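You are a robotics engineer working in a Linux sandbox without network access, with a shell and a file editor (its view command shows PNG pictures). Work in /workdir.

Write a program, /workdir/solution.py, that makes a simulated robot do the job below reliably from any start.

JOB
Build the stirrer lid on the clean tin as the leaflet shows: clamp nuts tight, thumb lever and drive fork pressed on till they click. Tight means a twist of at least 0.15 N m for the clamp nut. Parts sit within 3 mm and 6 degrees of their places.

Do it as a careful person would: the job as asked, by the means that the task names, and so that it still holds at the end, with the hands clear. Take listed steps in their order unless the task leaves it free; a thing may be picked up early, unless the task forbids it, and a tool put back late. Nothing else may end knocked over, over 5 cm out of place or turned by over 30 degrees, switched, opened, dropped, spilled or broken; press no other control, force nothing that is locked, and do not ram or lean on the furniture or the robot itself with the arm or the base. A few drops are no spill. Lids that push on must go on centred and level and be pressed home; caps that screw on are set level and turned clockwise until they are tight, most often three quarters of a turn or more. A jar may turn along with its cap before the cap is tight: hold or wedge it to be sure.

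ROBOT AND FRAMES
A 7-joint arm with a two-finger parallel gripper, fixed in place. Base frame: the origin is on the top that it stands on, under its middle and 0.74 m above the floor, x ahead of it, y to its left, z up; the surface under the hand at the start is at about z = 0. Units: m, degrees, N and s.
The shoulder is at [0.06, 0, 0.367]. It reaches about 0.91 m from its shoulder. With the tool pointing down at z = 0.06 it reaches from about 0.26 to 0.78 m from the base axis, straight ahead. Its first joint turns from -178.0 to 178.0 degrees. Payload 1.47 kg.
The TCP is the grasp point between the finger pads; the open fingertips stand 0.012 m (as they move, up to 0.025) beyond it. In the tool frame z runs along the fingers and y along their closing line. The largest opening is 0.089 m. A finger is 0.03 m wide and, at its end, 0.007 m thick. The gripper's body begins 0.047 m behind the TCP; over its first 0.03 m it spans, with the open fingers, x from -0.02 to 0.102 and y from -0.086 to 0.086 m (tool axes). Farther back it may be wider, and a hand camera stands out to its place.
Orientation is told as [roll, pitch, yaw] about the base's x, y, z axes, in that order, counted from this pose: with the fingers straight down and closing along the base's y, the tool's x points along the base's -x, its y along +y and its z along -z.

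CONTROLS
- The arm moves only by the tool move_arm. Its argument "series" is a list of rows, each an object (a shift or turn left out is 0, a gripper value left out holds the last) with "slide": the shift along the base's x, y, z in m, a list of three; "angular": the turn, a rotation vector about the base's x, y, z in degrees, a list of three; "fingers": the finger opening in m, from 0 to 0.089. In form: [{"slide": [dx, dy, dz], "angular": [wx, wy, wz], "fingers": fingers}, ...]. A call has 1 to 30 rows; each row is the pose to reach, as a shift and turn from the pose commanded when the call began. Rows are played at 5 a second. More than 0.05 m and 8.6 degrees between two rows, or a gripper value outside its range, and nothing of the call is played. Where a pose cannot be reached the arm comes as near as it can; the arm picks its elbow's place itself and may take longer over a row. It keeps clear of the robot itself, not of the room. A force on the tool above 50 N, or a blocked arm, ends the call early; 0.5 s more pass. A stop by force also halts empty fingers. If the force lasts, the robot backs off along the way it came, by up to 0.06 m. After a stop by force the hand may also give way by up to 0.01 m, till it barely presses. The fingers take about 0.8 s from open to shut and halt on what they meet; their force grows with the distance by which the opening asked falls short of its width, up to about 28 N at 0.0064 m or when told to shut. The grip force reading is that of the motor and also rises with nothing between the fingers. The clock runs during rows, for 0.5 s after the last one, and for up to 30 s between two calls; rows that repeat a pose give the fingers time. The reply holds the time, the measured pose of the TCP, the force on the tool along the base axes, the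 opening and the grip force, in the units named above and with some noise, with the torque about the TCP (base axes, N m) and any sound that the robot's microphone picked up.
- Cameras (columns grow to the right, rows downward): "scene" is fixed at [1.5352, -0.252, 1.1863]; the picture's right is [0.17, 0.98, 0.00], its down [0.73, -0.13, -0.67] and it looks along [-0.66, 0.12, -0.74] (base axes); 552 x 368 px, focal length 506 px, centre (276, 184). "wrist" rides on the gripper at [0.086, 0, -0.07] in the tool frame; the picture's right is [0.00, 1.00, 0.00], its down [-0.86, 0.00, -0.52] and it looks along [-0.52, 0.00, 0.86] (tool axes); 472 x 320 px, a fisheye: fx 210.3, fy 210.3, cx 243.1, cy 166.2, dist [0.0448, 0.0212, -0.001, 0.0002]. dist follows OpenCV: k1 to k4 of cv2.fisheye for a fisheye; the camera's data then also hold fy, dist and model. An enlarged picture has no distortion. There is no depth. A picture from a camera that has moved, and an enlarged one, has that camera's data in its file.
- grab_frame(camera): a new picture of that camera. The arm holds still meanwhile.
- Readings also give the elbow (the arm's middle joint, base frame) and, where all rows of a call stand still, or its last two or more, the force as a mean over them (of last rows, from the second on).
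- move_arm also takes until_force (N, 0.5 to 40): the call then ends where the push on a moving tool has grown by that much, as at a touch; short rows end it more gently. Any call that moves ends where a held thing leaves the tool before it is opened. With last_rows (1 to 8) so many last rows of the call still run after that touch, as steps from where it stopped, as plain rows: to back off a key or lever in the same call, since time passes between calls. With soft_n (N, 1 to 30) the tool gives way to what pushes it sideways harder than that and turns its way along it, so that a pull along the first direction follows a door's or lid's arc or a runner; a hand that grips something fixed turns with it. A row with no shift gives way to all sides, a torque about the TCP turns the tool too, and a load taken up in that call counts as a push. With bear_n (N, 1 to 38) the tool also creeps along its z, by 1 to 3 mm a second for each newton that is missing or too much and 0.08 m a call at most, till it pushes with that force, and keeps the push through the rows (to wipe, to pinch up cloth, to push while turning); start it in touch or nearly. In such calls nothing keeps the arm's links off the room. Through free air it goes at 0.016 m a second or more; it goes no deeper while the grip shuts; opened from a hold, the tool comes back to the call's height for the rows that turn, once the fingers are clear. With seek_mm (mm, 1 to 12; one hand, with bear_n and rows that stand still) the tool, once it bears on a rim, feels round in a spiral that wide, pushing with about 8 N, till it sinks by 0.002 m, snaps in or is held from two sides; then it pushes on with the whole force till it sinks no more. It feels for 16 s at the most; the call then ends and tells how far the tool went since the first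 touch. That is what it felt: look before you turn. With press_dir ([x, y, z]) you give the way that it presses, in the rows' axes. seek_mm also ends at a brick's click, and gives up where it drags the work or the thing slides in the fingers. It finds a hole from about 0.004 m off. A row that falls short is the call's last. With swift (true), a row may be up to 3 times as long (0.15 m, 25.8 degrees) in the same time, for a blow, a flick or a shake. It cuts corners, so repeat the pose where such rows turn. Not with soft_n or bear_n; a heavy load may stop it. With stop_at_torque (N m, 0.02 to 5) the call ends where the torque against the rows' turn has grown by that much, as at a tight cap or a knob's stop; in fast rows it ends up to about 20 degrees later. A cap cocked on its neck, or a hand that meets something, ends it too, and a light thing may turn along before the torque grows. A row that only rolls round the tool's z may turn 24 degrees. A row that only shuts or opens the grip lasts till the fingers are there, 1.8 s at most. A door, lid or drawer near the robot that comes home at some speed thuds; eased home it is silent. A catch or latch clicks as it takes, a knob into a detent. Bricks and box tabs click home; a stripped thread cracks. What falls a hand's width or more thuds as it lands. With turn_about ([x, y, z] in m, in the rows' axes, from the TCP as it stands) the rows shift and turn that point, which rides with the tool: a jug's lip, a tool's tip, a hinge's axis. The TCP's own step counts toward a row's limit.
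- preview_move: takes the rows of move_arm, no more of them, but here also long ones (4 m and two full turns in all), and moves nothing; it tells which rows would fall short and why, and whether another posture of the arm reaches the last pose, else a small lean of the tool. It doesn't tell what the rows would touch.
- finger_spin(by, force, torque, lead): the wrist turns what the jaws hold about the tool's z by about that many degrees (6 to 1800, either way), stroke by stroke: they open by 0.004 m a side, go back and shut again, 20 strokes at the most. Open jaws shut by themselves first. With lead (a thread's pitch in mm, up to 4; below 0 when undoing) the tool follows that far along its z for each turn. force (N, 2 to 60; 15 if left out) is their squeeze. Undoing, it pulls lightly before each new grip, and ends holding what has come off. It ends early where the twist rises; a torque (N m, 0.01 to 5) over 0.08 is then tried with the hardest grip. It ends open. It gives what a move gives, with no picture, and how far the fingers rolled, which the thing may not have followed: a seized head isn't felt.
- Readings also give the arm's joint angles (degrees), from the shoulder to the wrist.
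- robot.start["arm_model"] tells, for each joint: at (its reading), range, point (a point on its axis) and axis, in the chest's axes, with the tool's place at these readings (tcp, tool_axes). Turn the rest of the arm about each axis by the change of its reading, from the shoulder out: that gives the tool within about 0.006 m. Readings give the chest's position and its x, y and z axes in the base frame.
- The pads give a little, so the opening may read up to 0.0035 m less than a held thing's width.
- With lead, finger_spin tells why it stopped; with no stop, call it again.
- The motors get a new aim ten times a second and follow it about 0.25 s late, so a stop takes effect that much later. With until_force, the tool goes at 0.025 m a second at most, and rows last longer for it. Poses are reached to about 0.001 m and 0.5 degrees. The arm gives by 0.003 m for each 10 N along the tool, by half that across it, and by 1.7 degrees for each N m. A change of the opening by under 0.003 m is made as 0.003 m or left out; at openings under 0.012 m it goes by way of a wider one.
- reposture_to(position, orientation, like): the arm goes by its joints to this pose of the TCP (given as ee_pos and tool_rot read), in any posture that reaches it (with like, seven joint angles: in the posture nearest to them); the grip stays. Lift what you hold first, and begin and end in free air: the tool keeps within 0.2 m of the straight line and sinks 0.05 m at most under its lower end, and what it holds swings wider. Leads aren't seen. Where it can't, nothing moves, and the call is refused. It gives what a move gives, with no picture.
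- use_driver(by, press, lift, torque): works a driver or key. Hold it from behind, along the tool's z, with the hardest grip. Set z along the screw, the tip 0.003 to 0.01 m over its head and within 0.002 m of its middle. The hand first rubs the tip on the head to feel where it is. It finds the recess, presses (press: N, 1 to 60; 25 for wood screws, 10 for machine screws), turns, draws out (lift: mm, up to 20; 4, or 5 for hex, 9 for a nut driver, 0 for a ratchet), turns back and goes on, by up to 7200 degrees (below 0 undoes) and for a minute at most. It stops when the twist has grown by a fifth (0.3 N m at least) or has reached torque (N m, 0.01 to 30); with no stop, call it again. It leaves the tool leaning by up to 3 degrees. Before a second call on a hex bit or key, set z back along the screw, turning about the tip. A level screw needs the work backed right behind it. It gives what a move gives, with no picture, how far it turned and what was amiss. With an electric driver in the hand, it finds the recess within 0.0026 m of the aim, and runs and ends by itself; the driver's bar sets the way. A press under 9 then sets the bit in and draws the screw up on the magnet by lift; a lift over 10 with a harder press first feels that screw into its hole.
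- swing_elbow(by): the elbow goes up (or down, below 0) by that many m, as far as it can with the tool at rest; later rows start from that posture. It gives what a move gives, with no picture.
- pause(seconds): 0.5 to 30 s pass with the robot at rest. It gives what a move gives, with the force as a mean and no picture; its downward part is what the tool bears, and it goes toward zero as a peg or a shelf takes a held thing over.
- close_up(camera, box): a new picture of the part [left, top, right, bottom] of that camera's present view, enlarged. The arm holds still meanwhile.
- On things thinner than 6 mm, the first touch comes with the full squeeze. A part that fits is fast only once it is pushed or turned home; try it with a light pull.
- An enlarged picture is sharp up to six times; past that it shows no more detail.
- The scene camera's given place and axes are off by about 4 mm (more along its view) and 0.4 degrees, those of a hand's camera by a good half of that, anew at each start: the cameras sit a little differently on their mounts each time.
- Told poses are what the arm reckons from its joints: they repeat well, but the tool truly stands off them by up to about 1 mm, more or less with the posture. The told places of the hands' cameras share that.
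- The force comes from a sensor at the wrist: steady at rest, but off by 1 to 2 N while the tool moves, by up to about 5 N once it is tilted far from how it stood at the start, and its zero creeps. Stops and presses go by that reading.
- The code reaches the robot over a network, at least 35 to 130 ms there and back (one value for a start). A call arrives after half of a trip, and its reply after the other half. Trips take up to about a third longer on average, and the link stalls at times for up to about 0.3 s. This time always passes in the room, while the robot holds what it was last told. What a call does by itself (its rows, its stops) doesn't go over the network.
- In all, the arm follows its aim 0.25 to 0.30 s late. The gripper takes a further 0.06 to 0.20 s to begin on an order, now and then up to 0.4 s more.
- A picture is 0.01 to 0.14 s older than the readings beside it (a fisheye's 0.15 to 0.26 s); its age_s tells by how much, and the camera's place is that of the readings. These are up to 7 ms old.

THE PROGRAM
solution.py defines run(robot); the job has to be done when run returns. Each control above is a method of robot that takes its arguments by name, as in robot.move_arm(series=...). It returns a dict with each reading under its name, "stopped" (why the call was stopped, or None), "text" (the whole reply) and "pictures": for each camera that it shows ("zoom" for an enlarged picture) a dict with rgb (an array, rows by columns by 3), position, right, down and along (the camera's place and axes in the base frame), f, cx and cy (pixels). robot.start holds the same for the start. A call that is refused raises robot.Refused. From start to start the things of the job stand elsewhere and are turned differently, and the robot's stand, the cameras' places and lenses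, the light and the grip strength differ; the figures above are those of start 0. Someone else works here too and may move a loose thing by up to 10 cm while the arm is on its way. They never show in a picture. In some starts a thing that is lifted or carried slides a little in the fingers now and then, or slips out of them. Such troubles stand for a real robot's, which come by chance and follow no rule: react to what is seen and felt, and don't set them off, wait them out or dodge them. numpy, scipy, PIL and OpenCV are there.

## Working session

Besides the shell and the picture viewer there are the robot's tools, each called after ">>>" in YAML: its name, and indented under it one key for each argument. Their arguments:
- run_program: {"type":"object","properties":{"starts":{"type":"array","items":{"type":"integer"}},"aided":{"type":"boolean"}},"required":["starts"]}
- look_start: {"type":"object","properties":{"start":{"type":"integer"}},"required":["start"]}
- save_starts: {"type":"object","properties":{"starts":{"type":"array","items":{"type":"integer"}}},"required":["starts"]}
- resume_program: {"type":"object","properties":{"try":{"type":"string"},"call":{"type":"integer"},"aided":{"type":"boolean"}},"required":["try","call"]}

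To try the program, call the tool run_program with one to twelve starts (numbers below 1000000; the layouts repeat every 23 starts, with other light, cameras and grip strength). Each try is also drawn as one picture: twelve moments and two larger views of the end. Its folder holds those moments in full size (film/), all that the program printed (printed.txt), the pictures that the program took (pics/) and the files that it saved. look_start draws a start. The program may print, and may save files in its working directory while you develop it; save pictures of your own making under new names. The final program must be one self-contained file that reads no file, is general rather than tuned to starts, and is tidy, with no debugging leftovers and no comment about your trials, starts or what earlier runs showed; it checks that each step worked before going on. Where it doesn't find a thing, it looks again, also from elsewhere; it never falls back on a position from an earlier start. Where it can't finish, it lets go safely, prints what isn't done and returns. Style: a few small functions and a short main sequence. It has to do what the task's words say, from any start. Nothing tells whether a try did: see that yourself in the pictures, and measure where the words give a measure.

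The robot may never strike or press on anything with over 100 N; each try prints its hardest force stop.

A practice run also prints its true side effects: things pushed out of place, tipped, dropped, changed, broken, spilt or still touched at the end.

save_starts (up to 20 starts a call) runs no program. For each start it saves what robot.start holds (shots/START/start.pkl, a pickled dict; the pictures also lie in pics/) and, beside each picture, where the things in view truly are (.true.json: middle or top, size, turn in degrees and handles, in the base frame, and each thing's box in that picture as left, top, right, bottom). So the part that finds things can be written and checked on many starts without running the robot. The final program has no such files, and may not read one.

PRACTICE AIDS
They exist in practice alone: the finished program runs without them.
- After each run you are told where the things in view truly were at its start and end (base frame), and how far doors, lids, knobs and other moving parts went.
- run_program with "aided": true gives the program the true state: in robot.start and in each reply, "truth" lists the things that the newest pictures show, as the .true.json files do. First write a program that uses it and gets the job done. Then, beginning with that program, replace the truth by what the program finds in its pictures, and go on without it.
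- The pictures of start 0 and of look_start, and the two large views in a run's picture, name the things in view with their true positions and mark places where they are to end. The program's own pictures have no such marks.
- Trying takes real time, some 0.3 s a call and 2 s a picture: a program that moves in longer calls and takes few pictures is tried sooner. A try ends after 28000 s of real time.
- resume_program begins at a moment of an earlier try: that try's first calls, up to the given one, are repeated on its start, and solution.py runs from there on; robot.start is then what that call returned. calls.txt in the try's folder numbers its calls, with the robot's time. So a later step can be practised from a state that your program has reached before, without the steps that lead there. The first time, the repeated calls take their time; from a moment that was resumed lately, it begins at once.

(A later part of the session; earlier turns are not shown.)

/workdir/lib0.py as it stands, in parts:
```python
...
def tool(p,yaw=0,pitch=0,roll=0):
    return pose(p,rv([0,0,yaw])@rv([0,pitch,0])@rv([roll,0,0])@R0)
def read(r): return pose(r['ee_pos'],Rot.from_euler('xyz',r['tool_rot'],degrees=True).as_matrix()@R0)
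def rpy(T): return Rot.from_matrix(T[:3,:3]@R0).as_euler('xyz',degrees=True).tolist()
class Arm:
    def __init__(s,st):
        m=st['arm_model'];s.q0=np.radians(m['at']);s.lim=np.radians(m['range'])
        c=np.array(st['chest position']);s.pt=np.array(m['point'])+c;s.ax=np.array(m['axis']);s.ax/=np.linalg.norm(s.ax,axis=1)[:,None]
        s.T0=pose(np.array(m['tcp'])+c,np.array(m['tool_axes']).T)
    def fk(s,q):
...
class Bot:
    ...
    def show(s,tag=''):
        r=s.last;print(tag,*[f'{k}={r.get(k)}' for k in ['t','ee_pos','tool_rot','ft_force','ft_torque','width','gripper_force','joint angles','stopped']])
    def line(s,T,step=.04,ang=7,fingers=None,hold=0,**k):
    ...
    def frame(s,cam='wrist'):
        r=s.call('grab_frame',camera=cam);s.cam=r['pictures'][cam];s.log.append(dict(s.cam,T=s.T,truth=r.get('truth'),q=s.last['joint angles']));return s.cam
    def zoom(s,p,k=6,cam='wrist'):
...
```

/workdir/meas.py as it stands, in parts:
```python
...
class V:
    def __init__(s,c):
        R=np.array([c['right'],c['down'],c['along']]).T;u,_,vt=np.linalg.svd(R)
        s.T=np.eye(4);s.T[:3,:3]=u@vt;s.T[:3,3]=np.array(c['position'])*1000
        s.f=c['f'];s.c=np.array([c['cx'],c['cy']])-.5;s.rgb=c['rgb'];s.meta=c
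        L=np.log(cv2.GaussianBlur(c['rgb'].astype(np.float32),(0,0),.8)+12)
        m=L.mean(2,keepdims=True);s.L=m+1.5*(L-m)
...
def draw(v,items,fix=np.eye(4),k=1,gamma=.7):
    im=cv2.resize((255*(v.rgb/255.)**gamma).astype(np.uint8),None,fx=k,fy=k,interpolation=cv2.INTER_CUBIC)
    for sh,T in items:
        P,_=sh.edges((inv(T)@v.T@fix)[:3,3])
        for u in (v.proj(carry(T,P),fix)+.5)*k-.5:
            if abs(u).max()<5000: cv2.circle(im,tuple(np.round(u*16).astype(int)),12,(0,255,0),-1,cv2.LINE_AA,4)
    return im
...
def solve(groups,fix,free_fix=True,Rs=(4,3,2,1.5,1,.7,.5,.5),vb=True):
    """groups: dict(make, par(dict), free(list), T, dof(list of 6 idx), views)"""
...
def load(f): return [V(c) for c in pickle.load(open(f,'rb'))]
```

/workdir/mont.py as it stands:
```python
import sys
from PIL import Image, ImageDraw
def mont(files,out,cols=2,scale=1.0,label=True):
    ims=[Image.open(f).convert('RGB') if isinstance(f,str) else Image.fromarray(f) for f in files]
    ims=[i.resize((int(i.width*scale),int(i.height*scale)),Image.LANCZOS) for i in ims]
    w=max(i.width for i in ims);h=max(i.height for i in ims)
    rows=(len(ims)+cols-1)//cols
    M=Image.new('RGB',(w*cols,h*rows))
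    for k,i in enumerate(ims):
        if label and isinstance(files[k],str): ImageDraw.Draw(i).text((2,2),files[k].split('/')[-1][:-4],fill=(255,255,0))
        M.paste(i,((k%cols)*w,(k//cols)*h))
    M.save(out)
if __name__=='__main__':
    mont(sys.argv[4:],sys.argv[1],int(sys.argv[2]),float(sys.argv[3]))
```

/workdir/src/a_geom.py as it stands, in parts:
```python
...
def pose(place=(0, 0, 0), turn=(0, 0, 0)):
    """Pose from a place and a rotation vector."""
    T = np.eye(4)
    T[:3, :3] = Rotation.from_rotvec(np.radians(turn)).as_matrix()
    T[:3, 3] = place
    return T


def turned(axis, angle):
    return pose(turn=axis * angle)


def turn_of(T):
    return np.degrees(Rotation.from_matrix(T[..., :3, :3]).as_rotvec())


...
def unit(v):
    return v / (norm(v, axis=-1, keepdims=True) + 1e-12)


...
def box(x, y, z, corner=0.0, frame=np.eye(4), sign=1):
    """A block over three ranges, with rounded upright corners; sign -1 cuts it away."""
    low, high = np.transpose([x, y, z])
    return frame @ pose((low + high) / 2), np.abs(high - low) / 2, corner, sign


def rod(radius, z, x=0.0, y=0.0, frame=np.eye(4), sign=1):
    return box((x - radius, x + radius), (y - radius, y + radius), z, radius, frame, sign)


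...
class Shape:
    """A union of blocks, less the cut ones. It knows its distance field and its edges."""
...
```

View /workdir/tmp/a.png

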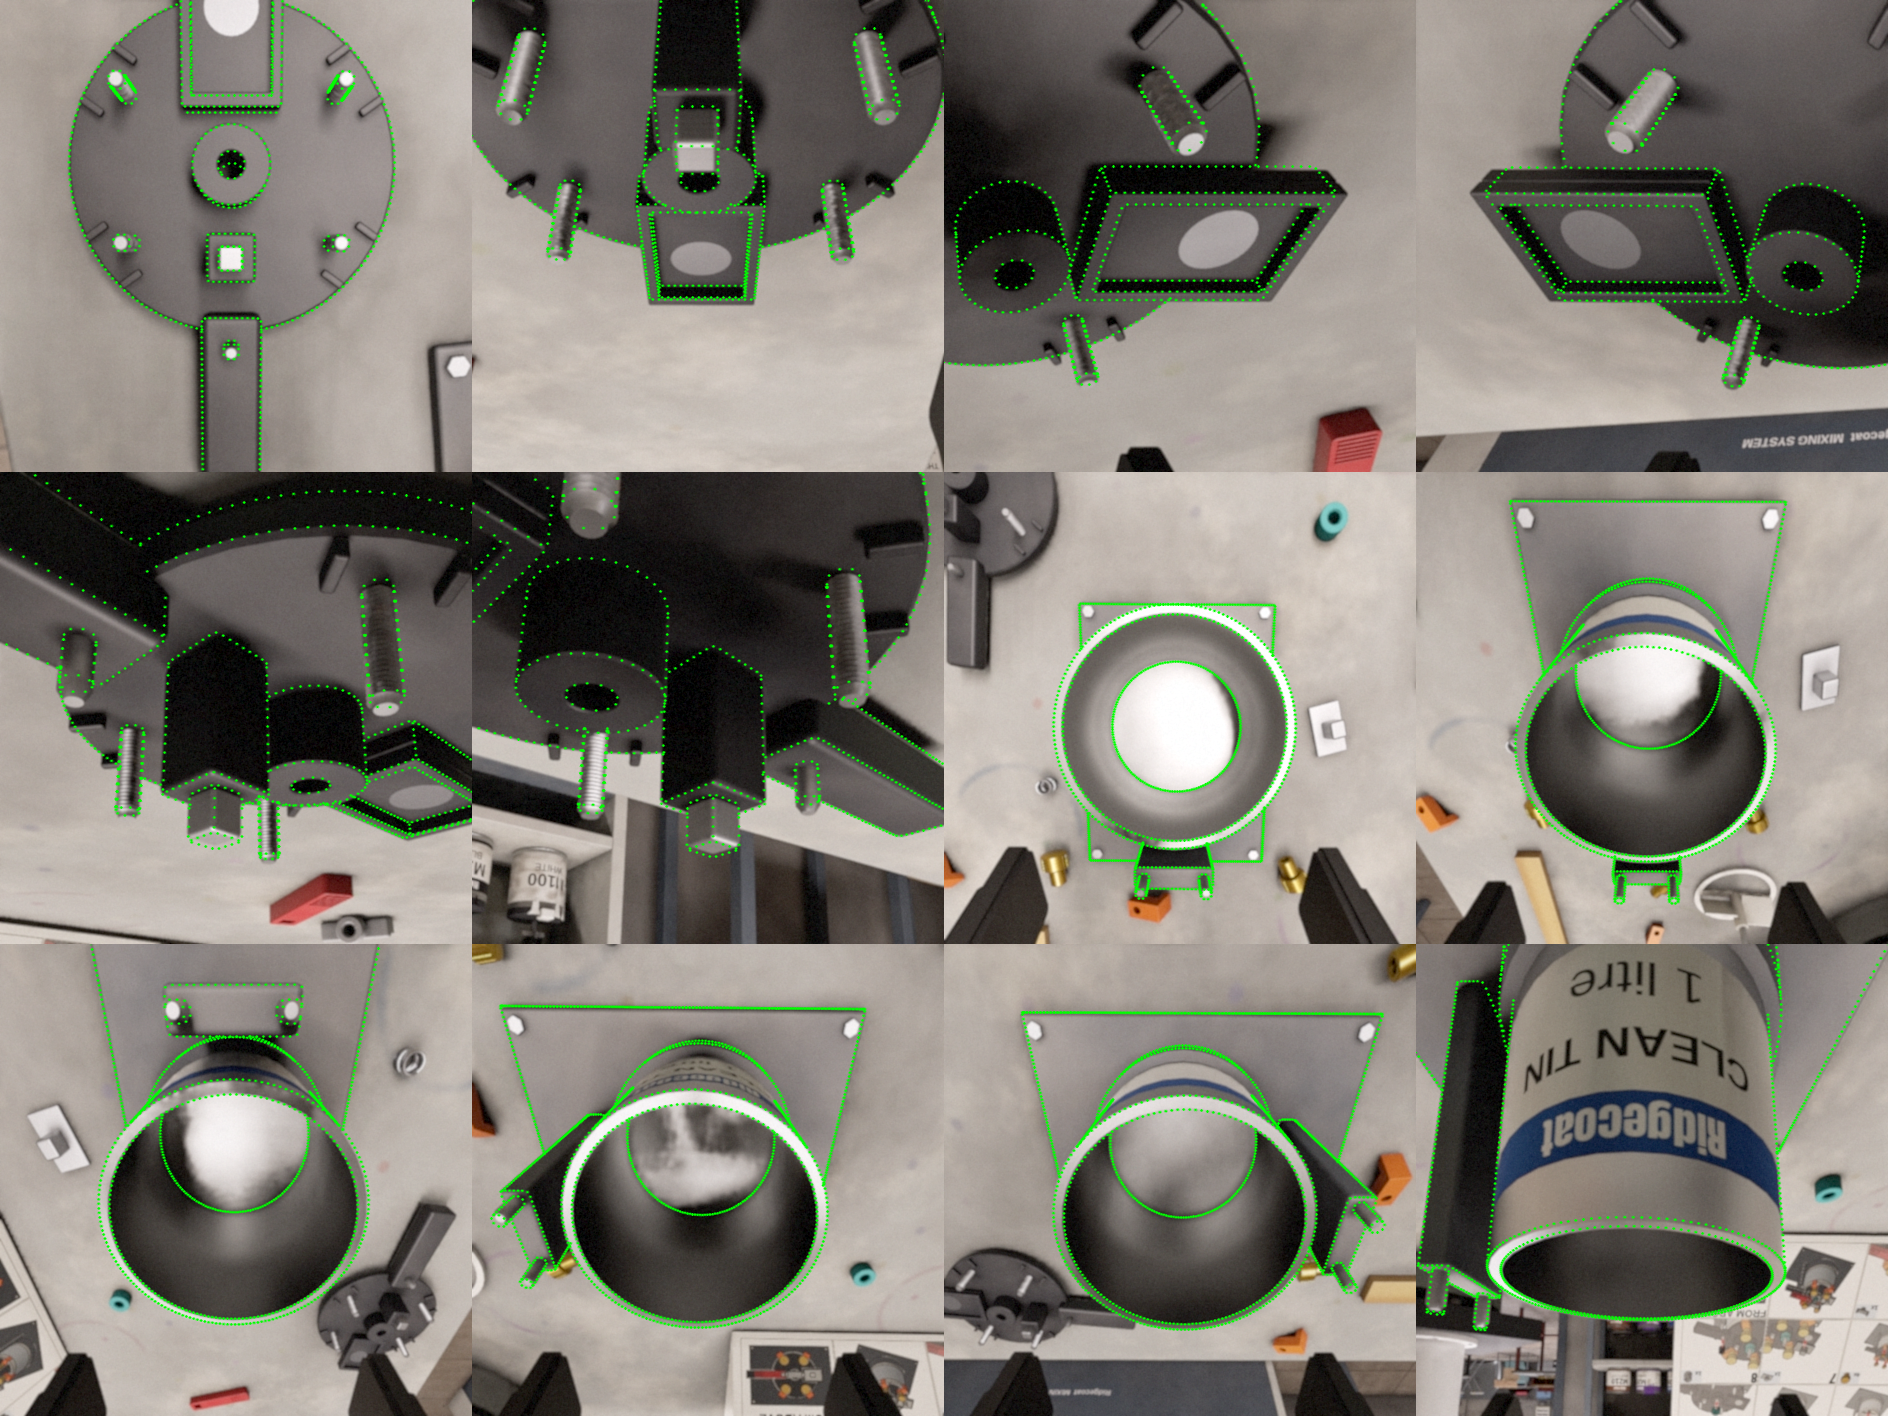

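```bash
cd /workdir; cat > m2.py <<'EOF'
from meas import *
np.set_printoptions(suppress=True)
L=load('tmp/t1.pkl');S=load('tmp/s1.pkl');M=load('tmp/s6.pkl');N=load('tmp/t6.pkl')
fix1=pickle.load(open('tmp/m1.pkl','rb'))[0]
def clamp(x0,x1,x2,w,t,l,r): return Shape(box((x0,x2),(-w,w),(0,t)),box((x1,x2),(-w,w),(-l,0)),rod(r,(0,t),sign=-1),step=1)
def lever(x0,x1,w,t,h): return Shape(box((x0,x1),(-w,w),(0,t),2),box((-h,h),(-h,h),(0,t),sign=-1),step=1)
def nut(r,R,a,b,h): return Shape(rod(r,(0,a)),rod(R,(a,b)),rod(h,(0,10),sign=-1),step=1)
def slide(a,b,t,c,d,h): return Shape(box((-a,a),(-b,b),(0,t)),box((-c,c),(-d,d),(t,h),1.5),step=1)
def fork(r,a,b,l,w,p,pw,h,hole): return Shape(rod(r,(0,a)),rod(hole,(0,a),sign=-1),box((-l,l),(-w,w),(a,b)),box((p,l),(-pw,pw),(b,h)),box((-l,-p),(-pw,pw),(b,h)),step=1)
def tube(R,r,h): return Shape(rod(R,(0,h)),rod(r,(0,h),sign=-1),step=1)
def paddle(R,r,t,s,h,hr,hz): return Shape(rod(R,(0,t)),rod(r,(0,t),y=0,sign=-1),rod(s,(hz,h)),rod(hr,(t,hz)))
def G(make,par,T,dof,views): return dict(make=make,par=par,T=T,dof=dof,views=views,free=[])
C=G(clamp,dict(x0=-9,x1=16,x2=22,w=8,t=12,l=12,r=3.6),pose([553,232,7],[0,0,169])@turned(Y,-26)@pose([-6.5,0,0]),[0,1,2,3,4,5],S[18:27])
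E=G(lever,dict(x0=-10,x1=72,w=9,t=12,h=4.3),pose([713,-244,0],[0,0,65])@pose([-31,0,0]),[0,1,5],S[36:43])
U=G(nut,dict(r=6.6,R=10.8,a=14,b=28,h=3),pose([351,426,11],[0,0,35])@turned(Y,-90)@pose([0,0,-14]),[0,1,5],N[10:20])
I=G(slide,dict(a=21,b=12.5,t=4,c=6.5,d=5.5,h=24),pose([498,278,0],[0,0,-93]),[0,1,5],N[:10])
K=G(fork,dict(r=8.5,a=11,b=19,l=24,w=6,p=17,pw=5,h=30,hole=4.2),pose([555,-184,8],[0,0,-90])@turned(Z,90)@turned(X,100)@pose([0,0,-15]),[0,1,2,3,4,5],M[15:22])
A=G(tube,dict(R=9.75,r=4.5,h=14),pose([612,-55,0]),[0,1],M[22:26])
B=G(tube,dict(R=7,r=5.5,h=18),pose([247,207,0]),[0,1],M[10:15])
P=G(paddle,dict(R=49,r=43,t=3,s=4,h=181,hr=7,hz=50),pose([320,116,0]),[0,1],M[26:36])
def show(gs,fix,n=3): return [draw(v,[(g['make'](**g['par']),g['T'])],fix) for g in gs for v in g['views'][1::2][:n]]
if __name__=='__main__':
    mont(show([C,E],fix1)+show([U,I,K,P],np.eye(4)),'tmp/a.png',6,.7)
EOF
python3 m2.py
```

```text
(no output)
```

View /workdir/tmp/a.png

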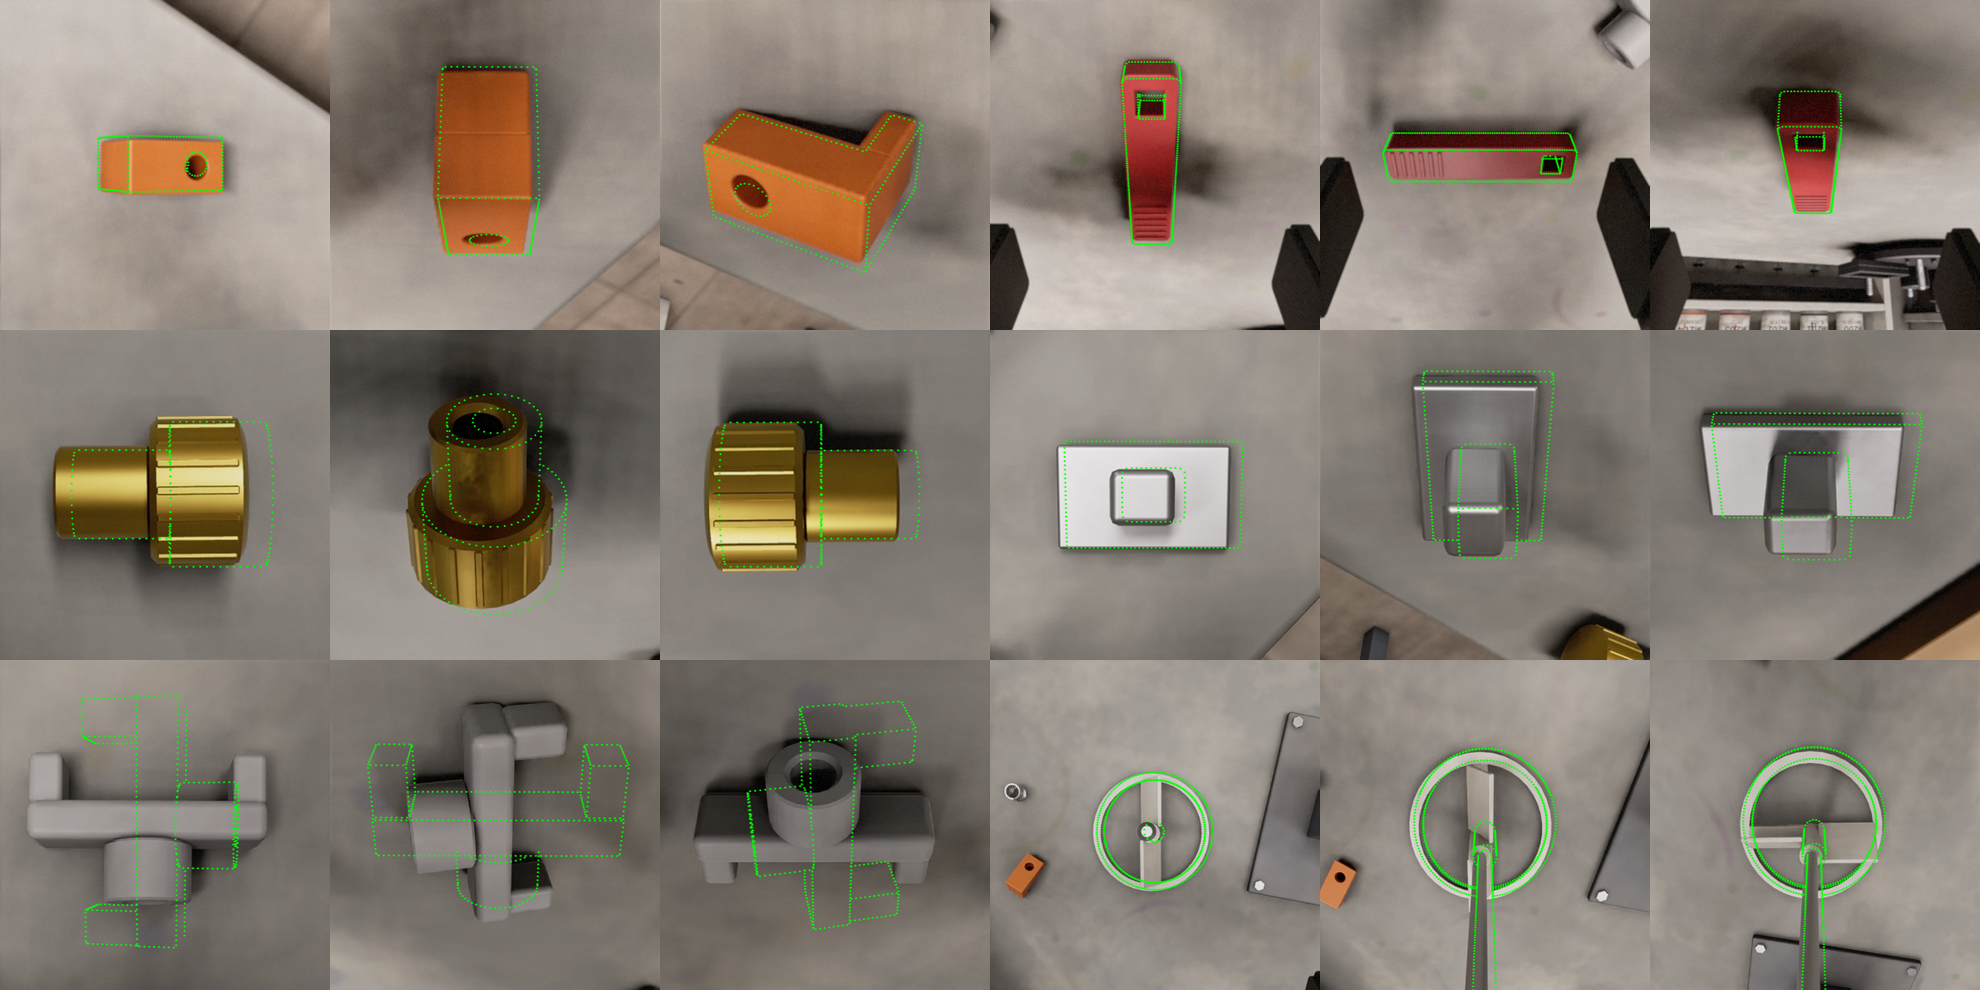

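```bash
cd /workdir; sed -i 's/@turned(Z,90)@turned(X,100)/@turned(X,100)/' m2.py; python3 - <<'EOF'
from m2 import *
import m1
f=solve([U,I,A,B,P],np.eye(4),Rs=(5,4,3,2,1.5),vb=False)
solve([K],f,False,Rs=(4,3,2,1.5),vb=False)
for g in (U,I,K,A,B,P,C,E): g['free']=list(g['par'])
K['free'].remove('a');C['free'].remove('x0');C['free'].remove('t');C['free']+=['x0','t']
f=solve([U,I,K,A,B,P],f,Rs=(2,1.5,1,.7,.5))
solve([C,E],fix1,False,Rs=(2,1.5,1,.7,.5))
mont(show([C,E],fix1)+show([U,I,K,P,A,B],f),'tmp/a.png',6,.7)
fix,_,_,par,T=pickle.load(open('tmp/m1.pkl','rb'))
D=m1.D;D['T']=T;D['par']={**par,'z0':10,'k0':-72.5,'hb':10,'st':36.5,'sz':34.5};D['free']=list(par);D['views']=[v for i,v in enumerate(L[:36]) if i%4 or i<8]
solve([D],fix,False,Rs=(1,.7,.5))
EOF
```

```text
fix [ 2.51  0.71 -2.71] [0.301 0.037 0.058]
nut [362.57 433.77  11.  ] [ 35.69 -90.     0.  ] {'r': 6.96, 'R': 10.98, 'a': 13.54, 'b': 27.02, 'h': 3.13} 0.086
slide [497.9  278.36   0.  ] [  0.     0.   -92.99] {'a': 20.71, 'b': 12.32, 't': 4.08, 'c': 6.75, 'd': 5.83, 'h': 23.78} 0.093
fork [ 569.12 -184.22   10.17] [100.74   0.19 -90.18] {'r': 9.03, 'a': 11.0, 'b': 18.85, 'l': 23.83, 'w': 5.91, 'p': 17.31, 'pw': 4.6, 'h': 29.1, 'hole': 4.35} 0.099
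tube [612.76 -54.44   0.  ] [0. 0. 0.] {'R': 9.94, 'r': 4.41, 'h': 13.8} 0.093
tube [246.74 206.35   0.  ] [0. 0. 0.] {'R': 6.43, 'r': 5.58, 'h': 17.75} 0.113
paddle [320.17 116.67   0.  ] [0. 0. 0.] {'R': 49.32, 'r': 42.87, 't': 4.94, 's': 3.93, 'h': 181.0, 'hr': 7.16, 'hz': 48.86} 0.091
fix [ 1.79 -1.63 -2.6 ] [-0.288 -0.125 -0.13 ]
clamp [558.96 229.82   3.68] [ -0.13 -25.98 168.79] {'x0': -8.99, 'x1': 15.65, 'x2': 21.8, 'w': 7.83, 't': 11.6, 'l': 11.68, 'r': 3.58} 0.088
lever [ 700.12 -273.15    0.  ] [ 0.    0.   65.13] {'x0': -9.39, 'x1': 71.95, 'w': 8.78, 't': 11.21, 'h': 4.38} 0.106
fix [ 1.79 -1.63 -2.6 ] [-0.288 -0.125 -0.13 ]
lid [716.42 -17.37   0.  ] [  0.     0.   128.14] {'r': 57.78, 'z0': 9.99, 'z1': 13.74, 'hr': 12.75, 'hz': 32.33, 'hole': 4.43, 'k0': -72.05, 'k1': -19.78, 'kw': 16.6, 'kz': 24.09, 'q0': -67.73, 'q1': -23.41, 'qw': 13.54, 'qz': 19.84, 'px': 29.86, 'pw': 7.59, 'pz': 43.33, 'gw': 3.54, 'h0': 51.26, 'h1': 124.15, 'hw': 10.63, 'hb': 10.25, 'ht': 24.09, 'sx': 61.85, 'sz': 34.56, 'ax': 25.21, 'ay': 36.08, 'bx': -25.36, 'by': 36.03, 'st': 36.49, 'sr': 2.82} 0.109<sys>:0: UserWarning: Gimbal lock detected. Setting third angle to zero since it is not possible to uniquely determine all angles.
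```

View /workdir/tmp/a.png

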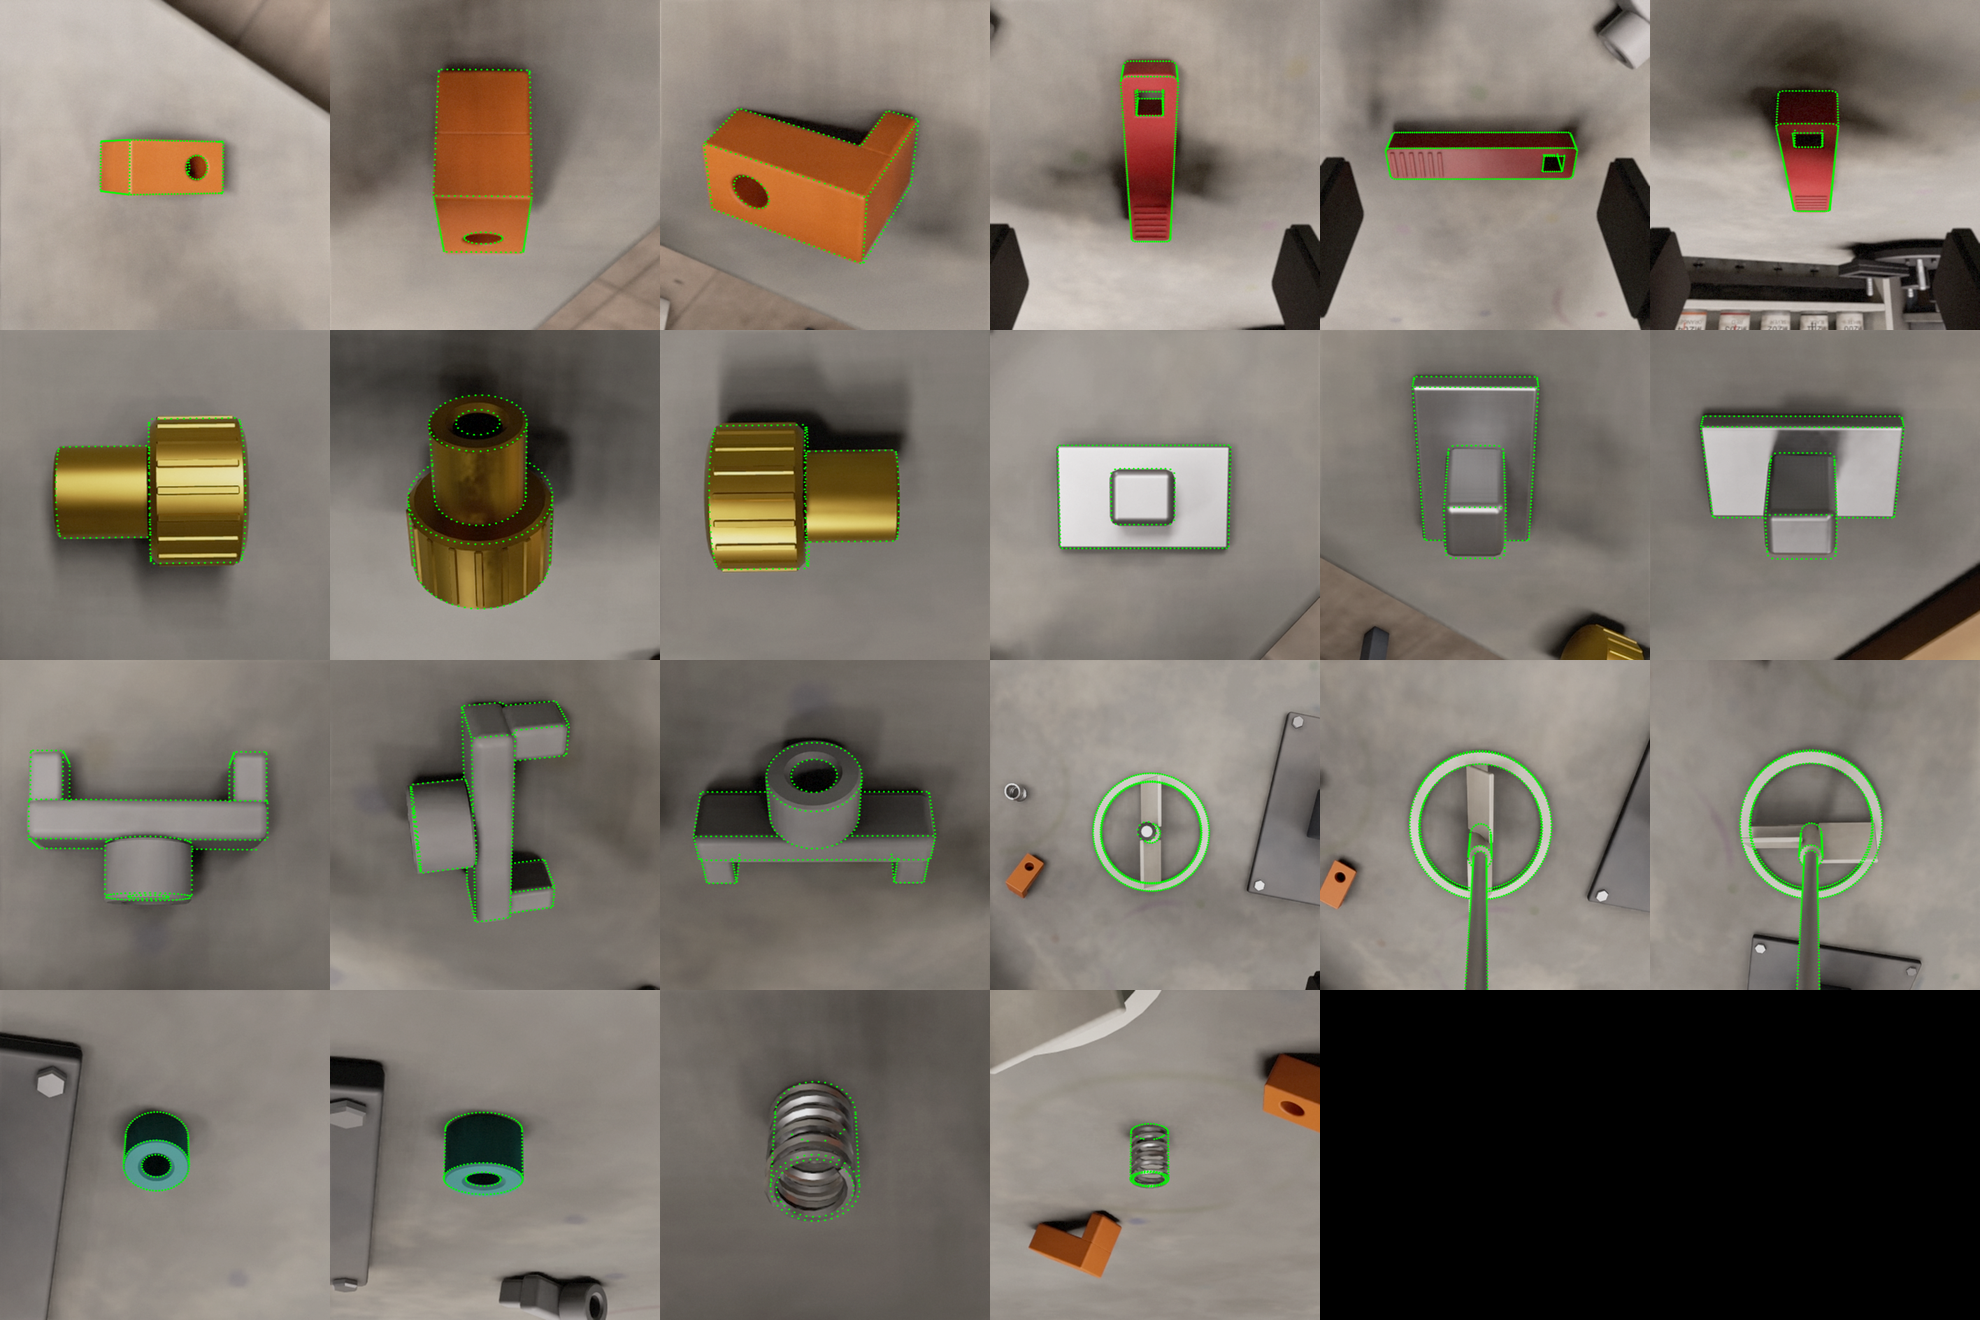

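```bash
cd /workdir
cat > src/b_models.py <<'EOF'


FINGERTIP = 25.0  # how far the nearly shut fingertips stand beyond the TCP


def fingertip(opening):
    return FINGERTIP - 56.3 + np.sqrt(56.3 ** 2 - (opening / 2 - 8.5) ** 2)


@lru_cache(None)
def hand_shape(opening):
    """The hand in the tool frame; all but the fingers is drawn a little too large."""
    tip, y = fingertip(opening), opening / 2
    fingers = [box(x, (s * (y + y0), s * (y + y1)), z) for s in (-1, 1) for x, y0, y1, z in [
        ((-16, 16), 0, 7, (tip - 41, tip)), ((-8.5, 8.5), 5, 13.5, (tip - 41, tip - 8)),
        ((-15, 15), 1, 19, (-50, tip - 40)), ((-9, 9), 10, 36, (-60, tip - 48))]]
    return Shape(*fingers, box((-9, 9), (-55 - 0.75 * y, 55 + 0.75 * y), (-85, tip - 55)),
                 box((-28, 35), (-54, 54), (-90, -45), 12), box((-39, 41), (-55, 55), (-155, -90), 20),
                 box((-58, -30), (-28, 28), (-122, -77)), rod(45, (-290, -155)),
                 box((-15, 15), (-15, 15), (-28, 4), frame=pose((86, 0, -70), (0, -31, 0))),
                 box((35, 90), (-8, 8), (-135, -85)), step=6)


STUDS = [turned(Z, a) for a in (55, 125, -125, -55)]  # seen from the lid's middle, 44 mm out

JIG = Shape(box((-94.5, 115), (-75, 75), (0, 5.5)), rod(60, (5.5, 24)), rod(55.1, (24, 132)),
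            rod(51, (12, 132), sign=-1), box((65.6, 77.3), (-19.5, 19.5), (5.5, 130), 1.5),
            *[rod(2.5, (130, 146.5), 71.5, y) for y in (-15, 15)], step=4)
PADDLE = Shape(rod(49.3, (0, 5)), rod(43, (0, 5), sign=-1), rod(7.1, (5, 49)), rod(3.95, (49, 181)),
               *[box((7, 44.5), (-1, 1), (-19, 19), frame=turned(Z, a) @ pose((0, 0, 25), (20, 0, 0))) for a in (0, 180)],
               step=3)
LID = Shape(rod(50, (0, 10)), rod(57.8, (10, 13.8)), rod(12.75, (13.8, 32.3)), rod(4.45, (0, 32.3), sign=-1),
            box((-72.2, -19.7), (-16.6, 16.6), (13.8, 24.1)), box((-67.8, -23.4), (-13.55, 13.55), (19.9, 24.1), sign=-1),
            box((22.3, 37.5), (-7.6, 7.6), (13.8, 43.6), 1), box((26.3, 33.5), (-3.6, 3.6), (43.6, 52.7)),
            box((51.3, 124.2), (-10.6, 10.6), (10.2, 24.1), 2), rod(2.7, (24.1, 34.6), 61.9),
            *[rod(2.85, (13.8, 36.5), 44, frame=T) for T in STUDS],
            *[box((48, 56), (y - 1.2, y + 1.2), (13.8, 17), frame=T) for T in STUDS for y in (-10.5, 10.5)], step=2.5)
SEAL = Shape(rod(9.95, (0, 13.9)), rod(4.4, (0, 13.9), sign=-1), step=1.3)
CLAMP = Shape(box((-9, 21.8), (-7.85, 7.85), (0, 11.7)), box((15.7, 21.8), (-7.85, 7.85), (-11.7, 0)),
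              rod(3.6, (0, 11.7), sign=-1), step=1.6)
NUT = Shape(rod(7, (0, 13.6)), rod(11, (13.6, 27.2)), rod(3.1, (0, 11), sign=-1), step=1.3)
SLIDE = Shape(box((-20.8, 20.8), (-12.35, 12.35), (0, 4)), box((-6.8, 6.8), (-5.85, 5.85), (4, 23.8), 1.5), step=1.6)
SPRING = Shape(rod(6.7, (0, 17.8)), rod(5.4, (0, 17.8), sign=-1), step=1.3)
LEVER = Shape(box((-9.5, 72.1), (-8.85, 8.85), (0, 11.5), 2), box((-4.4, 4.4), (-4.4, 4.4), (0, 11.5), sign=-1))
FORK = Shape(rod(9, (0, 11)), rod(4.35, (0, 11), sign=-1), box((-23.8, 23.8), (-5.9, 5.9), (11, 18.9)),
             *[box((s * 17.3, s * 23.8), (-4.6, 4.6), (18.9, 29.2)) for s in (-1, 1)], step=1.6)
REST = Shape(box((-100, 100), (-13.5, 13.5), (0, 12)), step=4)
EOF
cat > src/d_arm.py <<'EOF'


# ---------------------------------------------------------------- the arm

DOWN = turned(Y, 180)  # the tool when tool_rot reads zero


class Kinematics:
    def __init__(self, start):
        model, chest = start["arm_model"], np.array(start["chest position"]) * 1000
        self.zero = np.radians(model["at"])
        self.low, self.high = np.radians(model["range"]).T
        self.points, self.axes = np.array(model["point"]) * 1000 + chest, unit(np.array(model["axis"]))
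        self.tool = pose(np.array(model["tcp"]) * 1000 + chest)
        self.tool[:3, :3] = np.transpose(model["tool_axes"])
        self.shoulder = self.points[0]

    def forward(self, joints):
        """For rows of joint angles (radians): the tool's poses, and the joints' places and axes."""
        R, shift, points, axes = np.eye(3), np.zeros((len(joints), 3)), [], []
        for point, axis, angle in zip(self.points, self.axes, (joints - self.zero).T[..., None, None]):
            points.append(R @ point + shift)
            axes.append(R @ axis + 0 * shift)
            K = np.cross(np.eye(3), axis)
            R = R @ (np.eye(3) + np.sin(angle) * K + (1 - np.cos(angle)) * (K @ K))
            shift = points[-1] - R @ point
        T = np.tile(np.eye(4), (len(joints), 1, 1))
        T[:, :3, :3], T[:, :3, 3] = R, shift
        return T @ self.tool, np.stack(points, 1), np.stack(axes, 1)

    def solve(self, poses, joints, rounds):
        """Damped least squares from the given joints; tells also which poses were reached with room to spare."""
        ease = np.array([1, 1, 0.25, 1, 1, 1, 3])
        for _ in range(rounds):
            T, points, axes = self.forward(joints)
            error = np.hstack([poses[:, :3, 3] - T[:, :3, 3], 5 * turn_of(poses @ inv(T))])
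            J = ease * np.concatenate([np.cross(axes, T[:, None, :3, 3] - points), 286 * axes], 2).transpose(0, 2, 1)
            Jt = J.transpose(0, 2, 1)
            step = ease * (Jt @ np.linalg.solve(J @ Jt + 300 * np.eye(6), error[..., None]))[..., 0]
            joints = joints + step / np.maximum(1, np.abs(step[:, :6]).max(1, keepdims=True) / 0.4)
            joints[:, 3] = np.maximum(joints[:, 3], np.radians(ELBOW_LIMIT))
        joints[:, 6] = (joints[:, 6] + np.pi) % (2 * np.pi) - np.pi
        spare = np.radians([10, 5, 10, 3, 10, 8, 8])
        inside = (joints > self.low + spare) & (joints < self.high - spare)
        return joints, (norm(error, axis=1) < 1) & inside.all(1) & (joints[:, 5] < np.radians(140))

    def postures(self, poses):
        """An elbow-up posture for each pose, and whether it reaches."""
        poses = np.reshape(poses, (-1, 4, 4))
        joints, found = np.zeros((len(poses), 7)), np.zeros(len(poses), bool)
        for wrist in (70, -50):
            todo = np.flatnonzero(~found)
            if len(todo):
                seed = np.tile(np.radians([0, 20, 0, 100, 0, wrist, 0.0]), (len(todo), 1))
                away = poses[todo, :3, 3] - 200 * poses[todo, :3, 2] - self.shoulder
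                seed[:, 0] = np.arctan2(away[:, 1], away[:, 0])
                slip = inv(self.forward(seed)[0]) @ poses[todo]
                seed[:, 6] = np.arctan2(slip[:, 1, 0] - slip[:, 0, 1], slip[:, 0, 0] + slip[:, 1, 1])
                joints[todo], found[todo] = self.solve(poses[todo], seed, 25)
                found[todo] &= np.abs(joints[todo, 4]) < np.radians(110)
        return joints, found


ELBOW_LIMIT = 36  # the elbow is kept bent by this much, short of the stretched arm
CAMERA = pose((86, 0, -70), (0, -31.16, 0)) @ turned(Z, 90)  # the nominal hand camera in the tool frame


def between(a, b, share):
    """The pose that lies this share of the straight way from a to b."""
    T = pose(turn=share * turn_of(b @ inv(a))) @ a
    T[:3, 3] = a[:3, 3] + share * (b[:3, 3] - a[:3, 3])
    return T


class Arm:
    """The robot's controls in mm and poses, with the last readings."""

    def __init__(self, robot):
        self.robot, self.model = robot, Kinematics(robot.start)
        self.lens = robot.start["pictures"]["wrist"]
        self.mount = np.eye(4)  # where the hand camera truly sits, seen from its told pose
        self.note(robot.start)
        self.aim = self.pose

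    def note(self, reply):
        self.reply, self.opening = reply, reply["width"] * 1000
        self.pose = pose(np.array(reply["ee_pos"]) * 1000)
        self.pose[:3, :3] = Rotation.from_euler("xyz", reply["tool_rot"], degrees=True).as_matrix() @ DOWN[:3, :3]
        self.joints = np.radians(reply["joint angles"])
        self.force = np.array(reply.get("mean force", reply["ft_force"]))
        return reply

    def line(self, goal, step=35.0, hold=2, opening=None, **options):
        """A straight move in rows of so many mm; tells why it stopped early, or None."""
        count = int(np.ceil(max(norm(goal[:3, 3] - self.aim[:3, 3]) / step, norm(turn_of(goal @ inv(self.aim))) / 7, 1)))
        way = [between(self.aim, goal, k / count) for k in range(1, count + 1)] + [goal] * hold
        for first in range(0, len(way), 30):
            rows = [{"slide": list((T[:3, 3] - self.aim[:3, 3]) / 1000), "angular": list(turn_of(T @ inv(self.aim)))}
                    for T in way[first:first + 30]]
            if opening is not None:
                rows[0]["fingers"] = opening / 1000
            stopped = self.note(self.robot.move_arm(series=rows, **options))["stopped"]
            self.aim = way[first:first + 30][-1]
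            if stopped:
                self.aim = self.pose
                return stopped
        return None

    def swing(self, goal, joints):
        """A move by the joints."""
        angles = Rotation.from_matrix((goal @ DOWN)[:3, :3]).as_euler("xyz", degrees=True)
        reply = self.robot.reposture_to(position=list(goal[:3, 3] / 1000), orientation=list(angles), like=list(np.degrees(joints)))
        self.note(reply)
        self.aim = self.pose if reply["stopped"] else goal
        return reply["stopped"]

    def grip(self, opening):
        self.note(self.robot.move_arm(series=[{"fingers": opening / 1000}]))

    def wait(self, seconds=0.5):
        self.note(self.robot.pause(seconds=seconds))

    def fisheye(self, x, y):
        """The pixel of the hand camera for the direction (x, y, 1)."""
        radius = max(np.hypot(x, y), 1e-9)
        angle = np.arctan(radius)
        scale = angle * np.polyval([*self.lens["dist"][::-1], 1], angle ** 2) / radius
        return self.lens["cx"] + self.lens["f"] * scale * x, self.lens["cy"] + self.lens["fy"] * scale * y

    def photo(self, low, high, focal):
        """One flat picture of the directions from low to high, put together from close-ups."""
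        low, high = np.array(low, float), np.array(high, float)
        size = np.maximum(np.round((high - low) * focal).astype(int), 16)
        counts = np.ceil(size / 500).astype(int)
        span = size / counts
        rows, columns = self.lens["rgb"].shape[:2]
        rgb = np.zeros((size[1], size[0], 3), np.uint8)
        for tile in itertools.product(*map(range, counts)):
            (x, y), half = low + (np.array(tile) + 0.5) * span / focal, 0.53 * span.max() / focal
            left, right = np.clip([self.fisheye(x - half, y)[0], self.fisheye(x + half, y)[0]], (0, 20), (columns - 20, columns))
            row = np.clip((self.fisheye(x - half, y)[1] + self.fisheye(x + half, y)[1]) / 2, 8, rows - 8)
            zoom = self.robot.close_up(camera="wrist", box=[left, row - 8, right, row + 8])["pictures"]["zoom"]
            (u0, v0), (u1, v1) = np.round([tile * span, np.add(tile, 1) * span]).astype(int)
            scale = zoom["f"] / focal
            shift = (low + (np.array([u0, v0]) + 0.5) / focal) * zoom["f"] + (zoom["cx"] - 0.5, zoom["cy"] - 0.5)
            rgb[v0:v1, u0:u1] = cv2.warpAffine(zoom["rgb"], np.c_[scale * np.eye(2), shift], (u1 - u0, v1 - v0),
                                               flags=cv2.INTER_LINEAR | cv2.WARP_INVERSE_MAP, borderMode=cv2.BORDER_REPLICATE)
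        told = pose(np.array(zoom["position"]) * 1000)
        told[:3, :3] = Rotation.from_matrix(np.transpose([zoom["right"], zoom["down"], zoom["along"]])).as_matrix()
        return Picture(rgb, told, self.mount, focal, -low * focal - 0.5, self.pose, self.opening)
EOF
cat > src/c_vision.py <<'EOF'


class Picture:
    def __init__(self, *args):
        self.args = args
EOF
mkdir -p dev_runs; cat > build.py <<'EOF'
import sys,glob
s=''.join(open(f).read() for f in sorted(glob.glob('/workdir/src/*.py')))
open('/workdir/core.py','w').write(s)
if len(sys.argv)>1: s+='\n\n'+''.join(open(f'/workdir/dev_runs/{n}.py').read() for n in sys.argv[1:])
open('/workdir/solution.py','w').write(s)
EOF
cat > dev_runs/over.py <<'EOF'
import pickle,time
def run(robot):
    a=Arm(robot);L=[]
    T=a.pose.copy();T[2,3]=420;a.line(T)
    for az in (50,17,-17,-50):
        T=pose((60,0,0))@turned(Z,az)@pose((545,0,430))@turned(Y,-15)@turned(Z,180)@DOWN
        t=time.time();q,ok=a.model.postures(T);print(np.degrees(q).round(),ok,time.time()-t)
        print(a.swing(T,q[0]),a.pose[:3,3]-T[:3,3],turn_of(a.pose@inv(T)))
        for k in range(2):a.wait();print(a.pose[:3,3]-T[:3,3],turn_of(a.pose@inv(T)))
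        t=time.time();p=a.photo((-.75,-.85),(.75,.55),700);print(time.time()-t);L.append(p.args)
        print(inv(a.pose)@p.args[1]-CAMERA if az==50 else '')
    pickle.dump(L,open('over.pkl','wb'))
EOF
python3 build.py over
```

```text
(no output)
```

>>> run_program:
  starts: [10]

```text
start 10: the program ran to its end; ended at 21 s after 37 calls; force stops 0; side effects: none; picture: runs/007_start10/film.png
truly, at the start (base frame, m): stirrer paddle middle [0.768, -0.366, 0.092], turned 19.0 degrees; stirrer lid middle [0.219, -0.23, 0.027], turned -39.0 degrees; shaft seal middle [0.331, 0.035, 0.007], turned 168.0 degrees; rim clamp middle [0.411, -0.488, 0.007], turned 64.0 degrees; rim clamp middle [0.398, -0.362, 0.007], turned 133.0 degrees; rim clamp middle [0.47, -0.519, 0.007], turned 0.0 degrees; rim clamp middle [0.484, -0.357, 0.007], turned -129.0 degrees; pouring slide middle [0.647, -0.245, 0.012], turned -11.0 degrees; lever spring middle [0.629, -0.543, 0.009], turned 22.0 degrees; clamp nut middle [0.316, -0.363, 0.011], turned 44.0 degrees; clamp nut middle [0.516, -0.388, 0.011], turned -157.0 degrees; clamp nut middle [0.577, -0.176, 0.011], turned 92.0 degrees; clamp nut middle [0.576, -0.448, 0.011], turned 71.0 degrees; thumb lever middle [0.322, -0.045, 0.006], turned -126.0 degrees; drive fork middle [0.352, -0.087, 0.008], turned -117.0 degrees; leaflet middle [0.479, 0.136, 0.133], turned -36.0 degrees
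truly, at the end (base frame, m): stirrer paddle middle [0.768, -0.366, 0.092], turned 19.0 degrees; stirrer lid middle [0.219, -0.23, 0.027], turned -39.0 degrees; shaft seal middle [0.331, 0.035, 0.007], turned 168.0 degrees; rim clamp middle [0.411, -0.488, 0.007], turned 64.0 degrees; rim clamp middle [0.398, -0.362, 0.007], turned 133.0 degrees; rim clamp middle [0.47, -0.519, 0.007], turned 0.0 degrees; rim clamp middle [0.484, -0.357, 0.007], turned -129.0 degrees; pouring slide middle [0.647, -0.245, 0.012], turned -11.0 degrees; lever spring middle [0.629, -0.543, 0.009], turned 22.0 degrees; clamp nut middle [0.316, -0.363, 0.011], turned 44.0 degrees; clamp nut middle [0.516, -0.388, 0.011], turned -157.0 degrees; clamp nut middle [0.577, -0.176, 0.011], turned 92.0 degrees; clamp nut middle [0.576, -0.448, 0.011], turned 71.0 degrees; thumb lever middle [0.322, -0.045, 0.006], turned -126.0 degrees; drive fork middle [0.352, -0.087, 0.008], turned -117.0 degrees; clamp rest middle [0.531, -0.502, 0.006], turned -45.0 degrees
[[ 50.   1.   0. 104.  -0.  61.   0.]] [ True] 0.010957002639770508
None [0.48075272 0.8057785  0.4       ] [-0.2008104  -0.08374429 -0.05159521]
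[ 0.28075272  0.1057785  -0.5       ] [-0.13872431 -0.00949065 -0.22579751]
[ 0.38075272  0.1057785  -0.5       ] [-0.13872431 -0.00949065 -0.22579751]
2.3065741062164307
[[ 1.73551394e-03 -5.41751759e-04  8.99926244e-04 -9.84643463e-02]
 [-1.50726630e-06  1.51200478e-03  8.53447059e-04  4.69054126e-01]
 [ 5.02165857e-05  8.99223623e-04  5.43085241e-04 -1.70621777e-01]
 [ 0.00000000e+00  0.00000000e+00  0.00000000e+00  0.00000000e+00]]
[[ 17.   1.   0. 104.  -0.  61.   0.]] [ True] 0.010246038436889648
None [ 0.513908   -0.94257907  0.3       ] [ 0.24810076  0.18015641 -0.02260695]
[ 0.313908   -0.24257907  0.3       ] [0.15541713 0.15226117 0.15159509]
[ 0.313908   -0.24257907  0.3       ] [0.15541713 0.15226117 0.15159509]
2.4017117023468018

[[-17.   1.   0. 104.  -0.  61.   0.]] [ True] 0.010152101516723633
None [0.813908   1.44257907 0.2       ] [-0.15581521  0.15185377  0.14840455]
[0.713908   1.24257907 0.2       ] [-0.15581521  0.15185377  0.14840455]
[0.713908   1.24257907 0.2       ] [-0.15581521  0.15185377  0.14840455]
2.312133312225342

[[-50.   1.   0. 104.   0.  61.   0.]] [ True] 0.010699272155761719
None [ 0.18075272  0.7942215  -0.4       ] [ 0.13872431 -0.00949065  0.22579751]
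[ 0.28075272  0.8942215  -0.4       ] [ 0.13872431 -0.00949065  0.22579751]
[ 0.28075272  0.8942215  -0.4       ] [ 0.13872431 -0.00949065  0.22579751]
2.247936964035034
```

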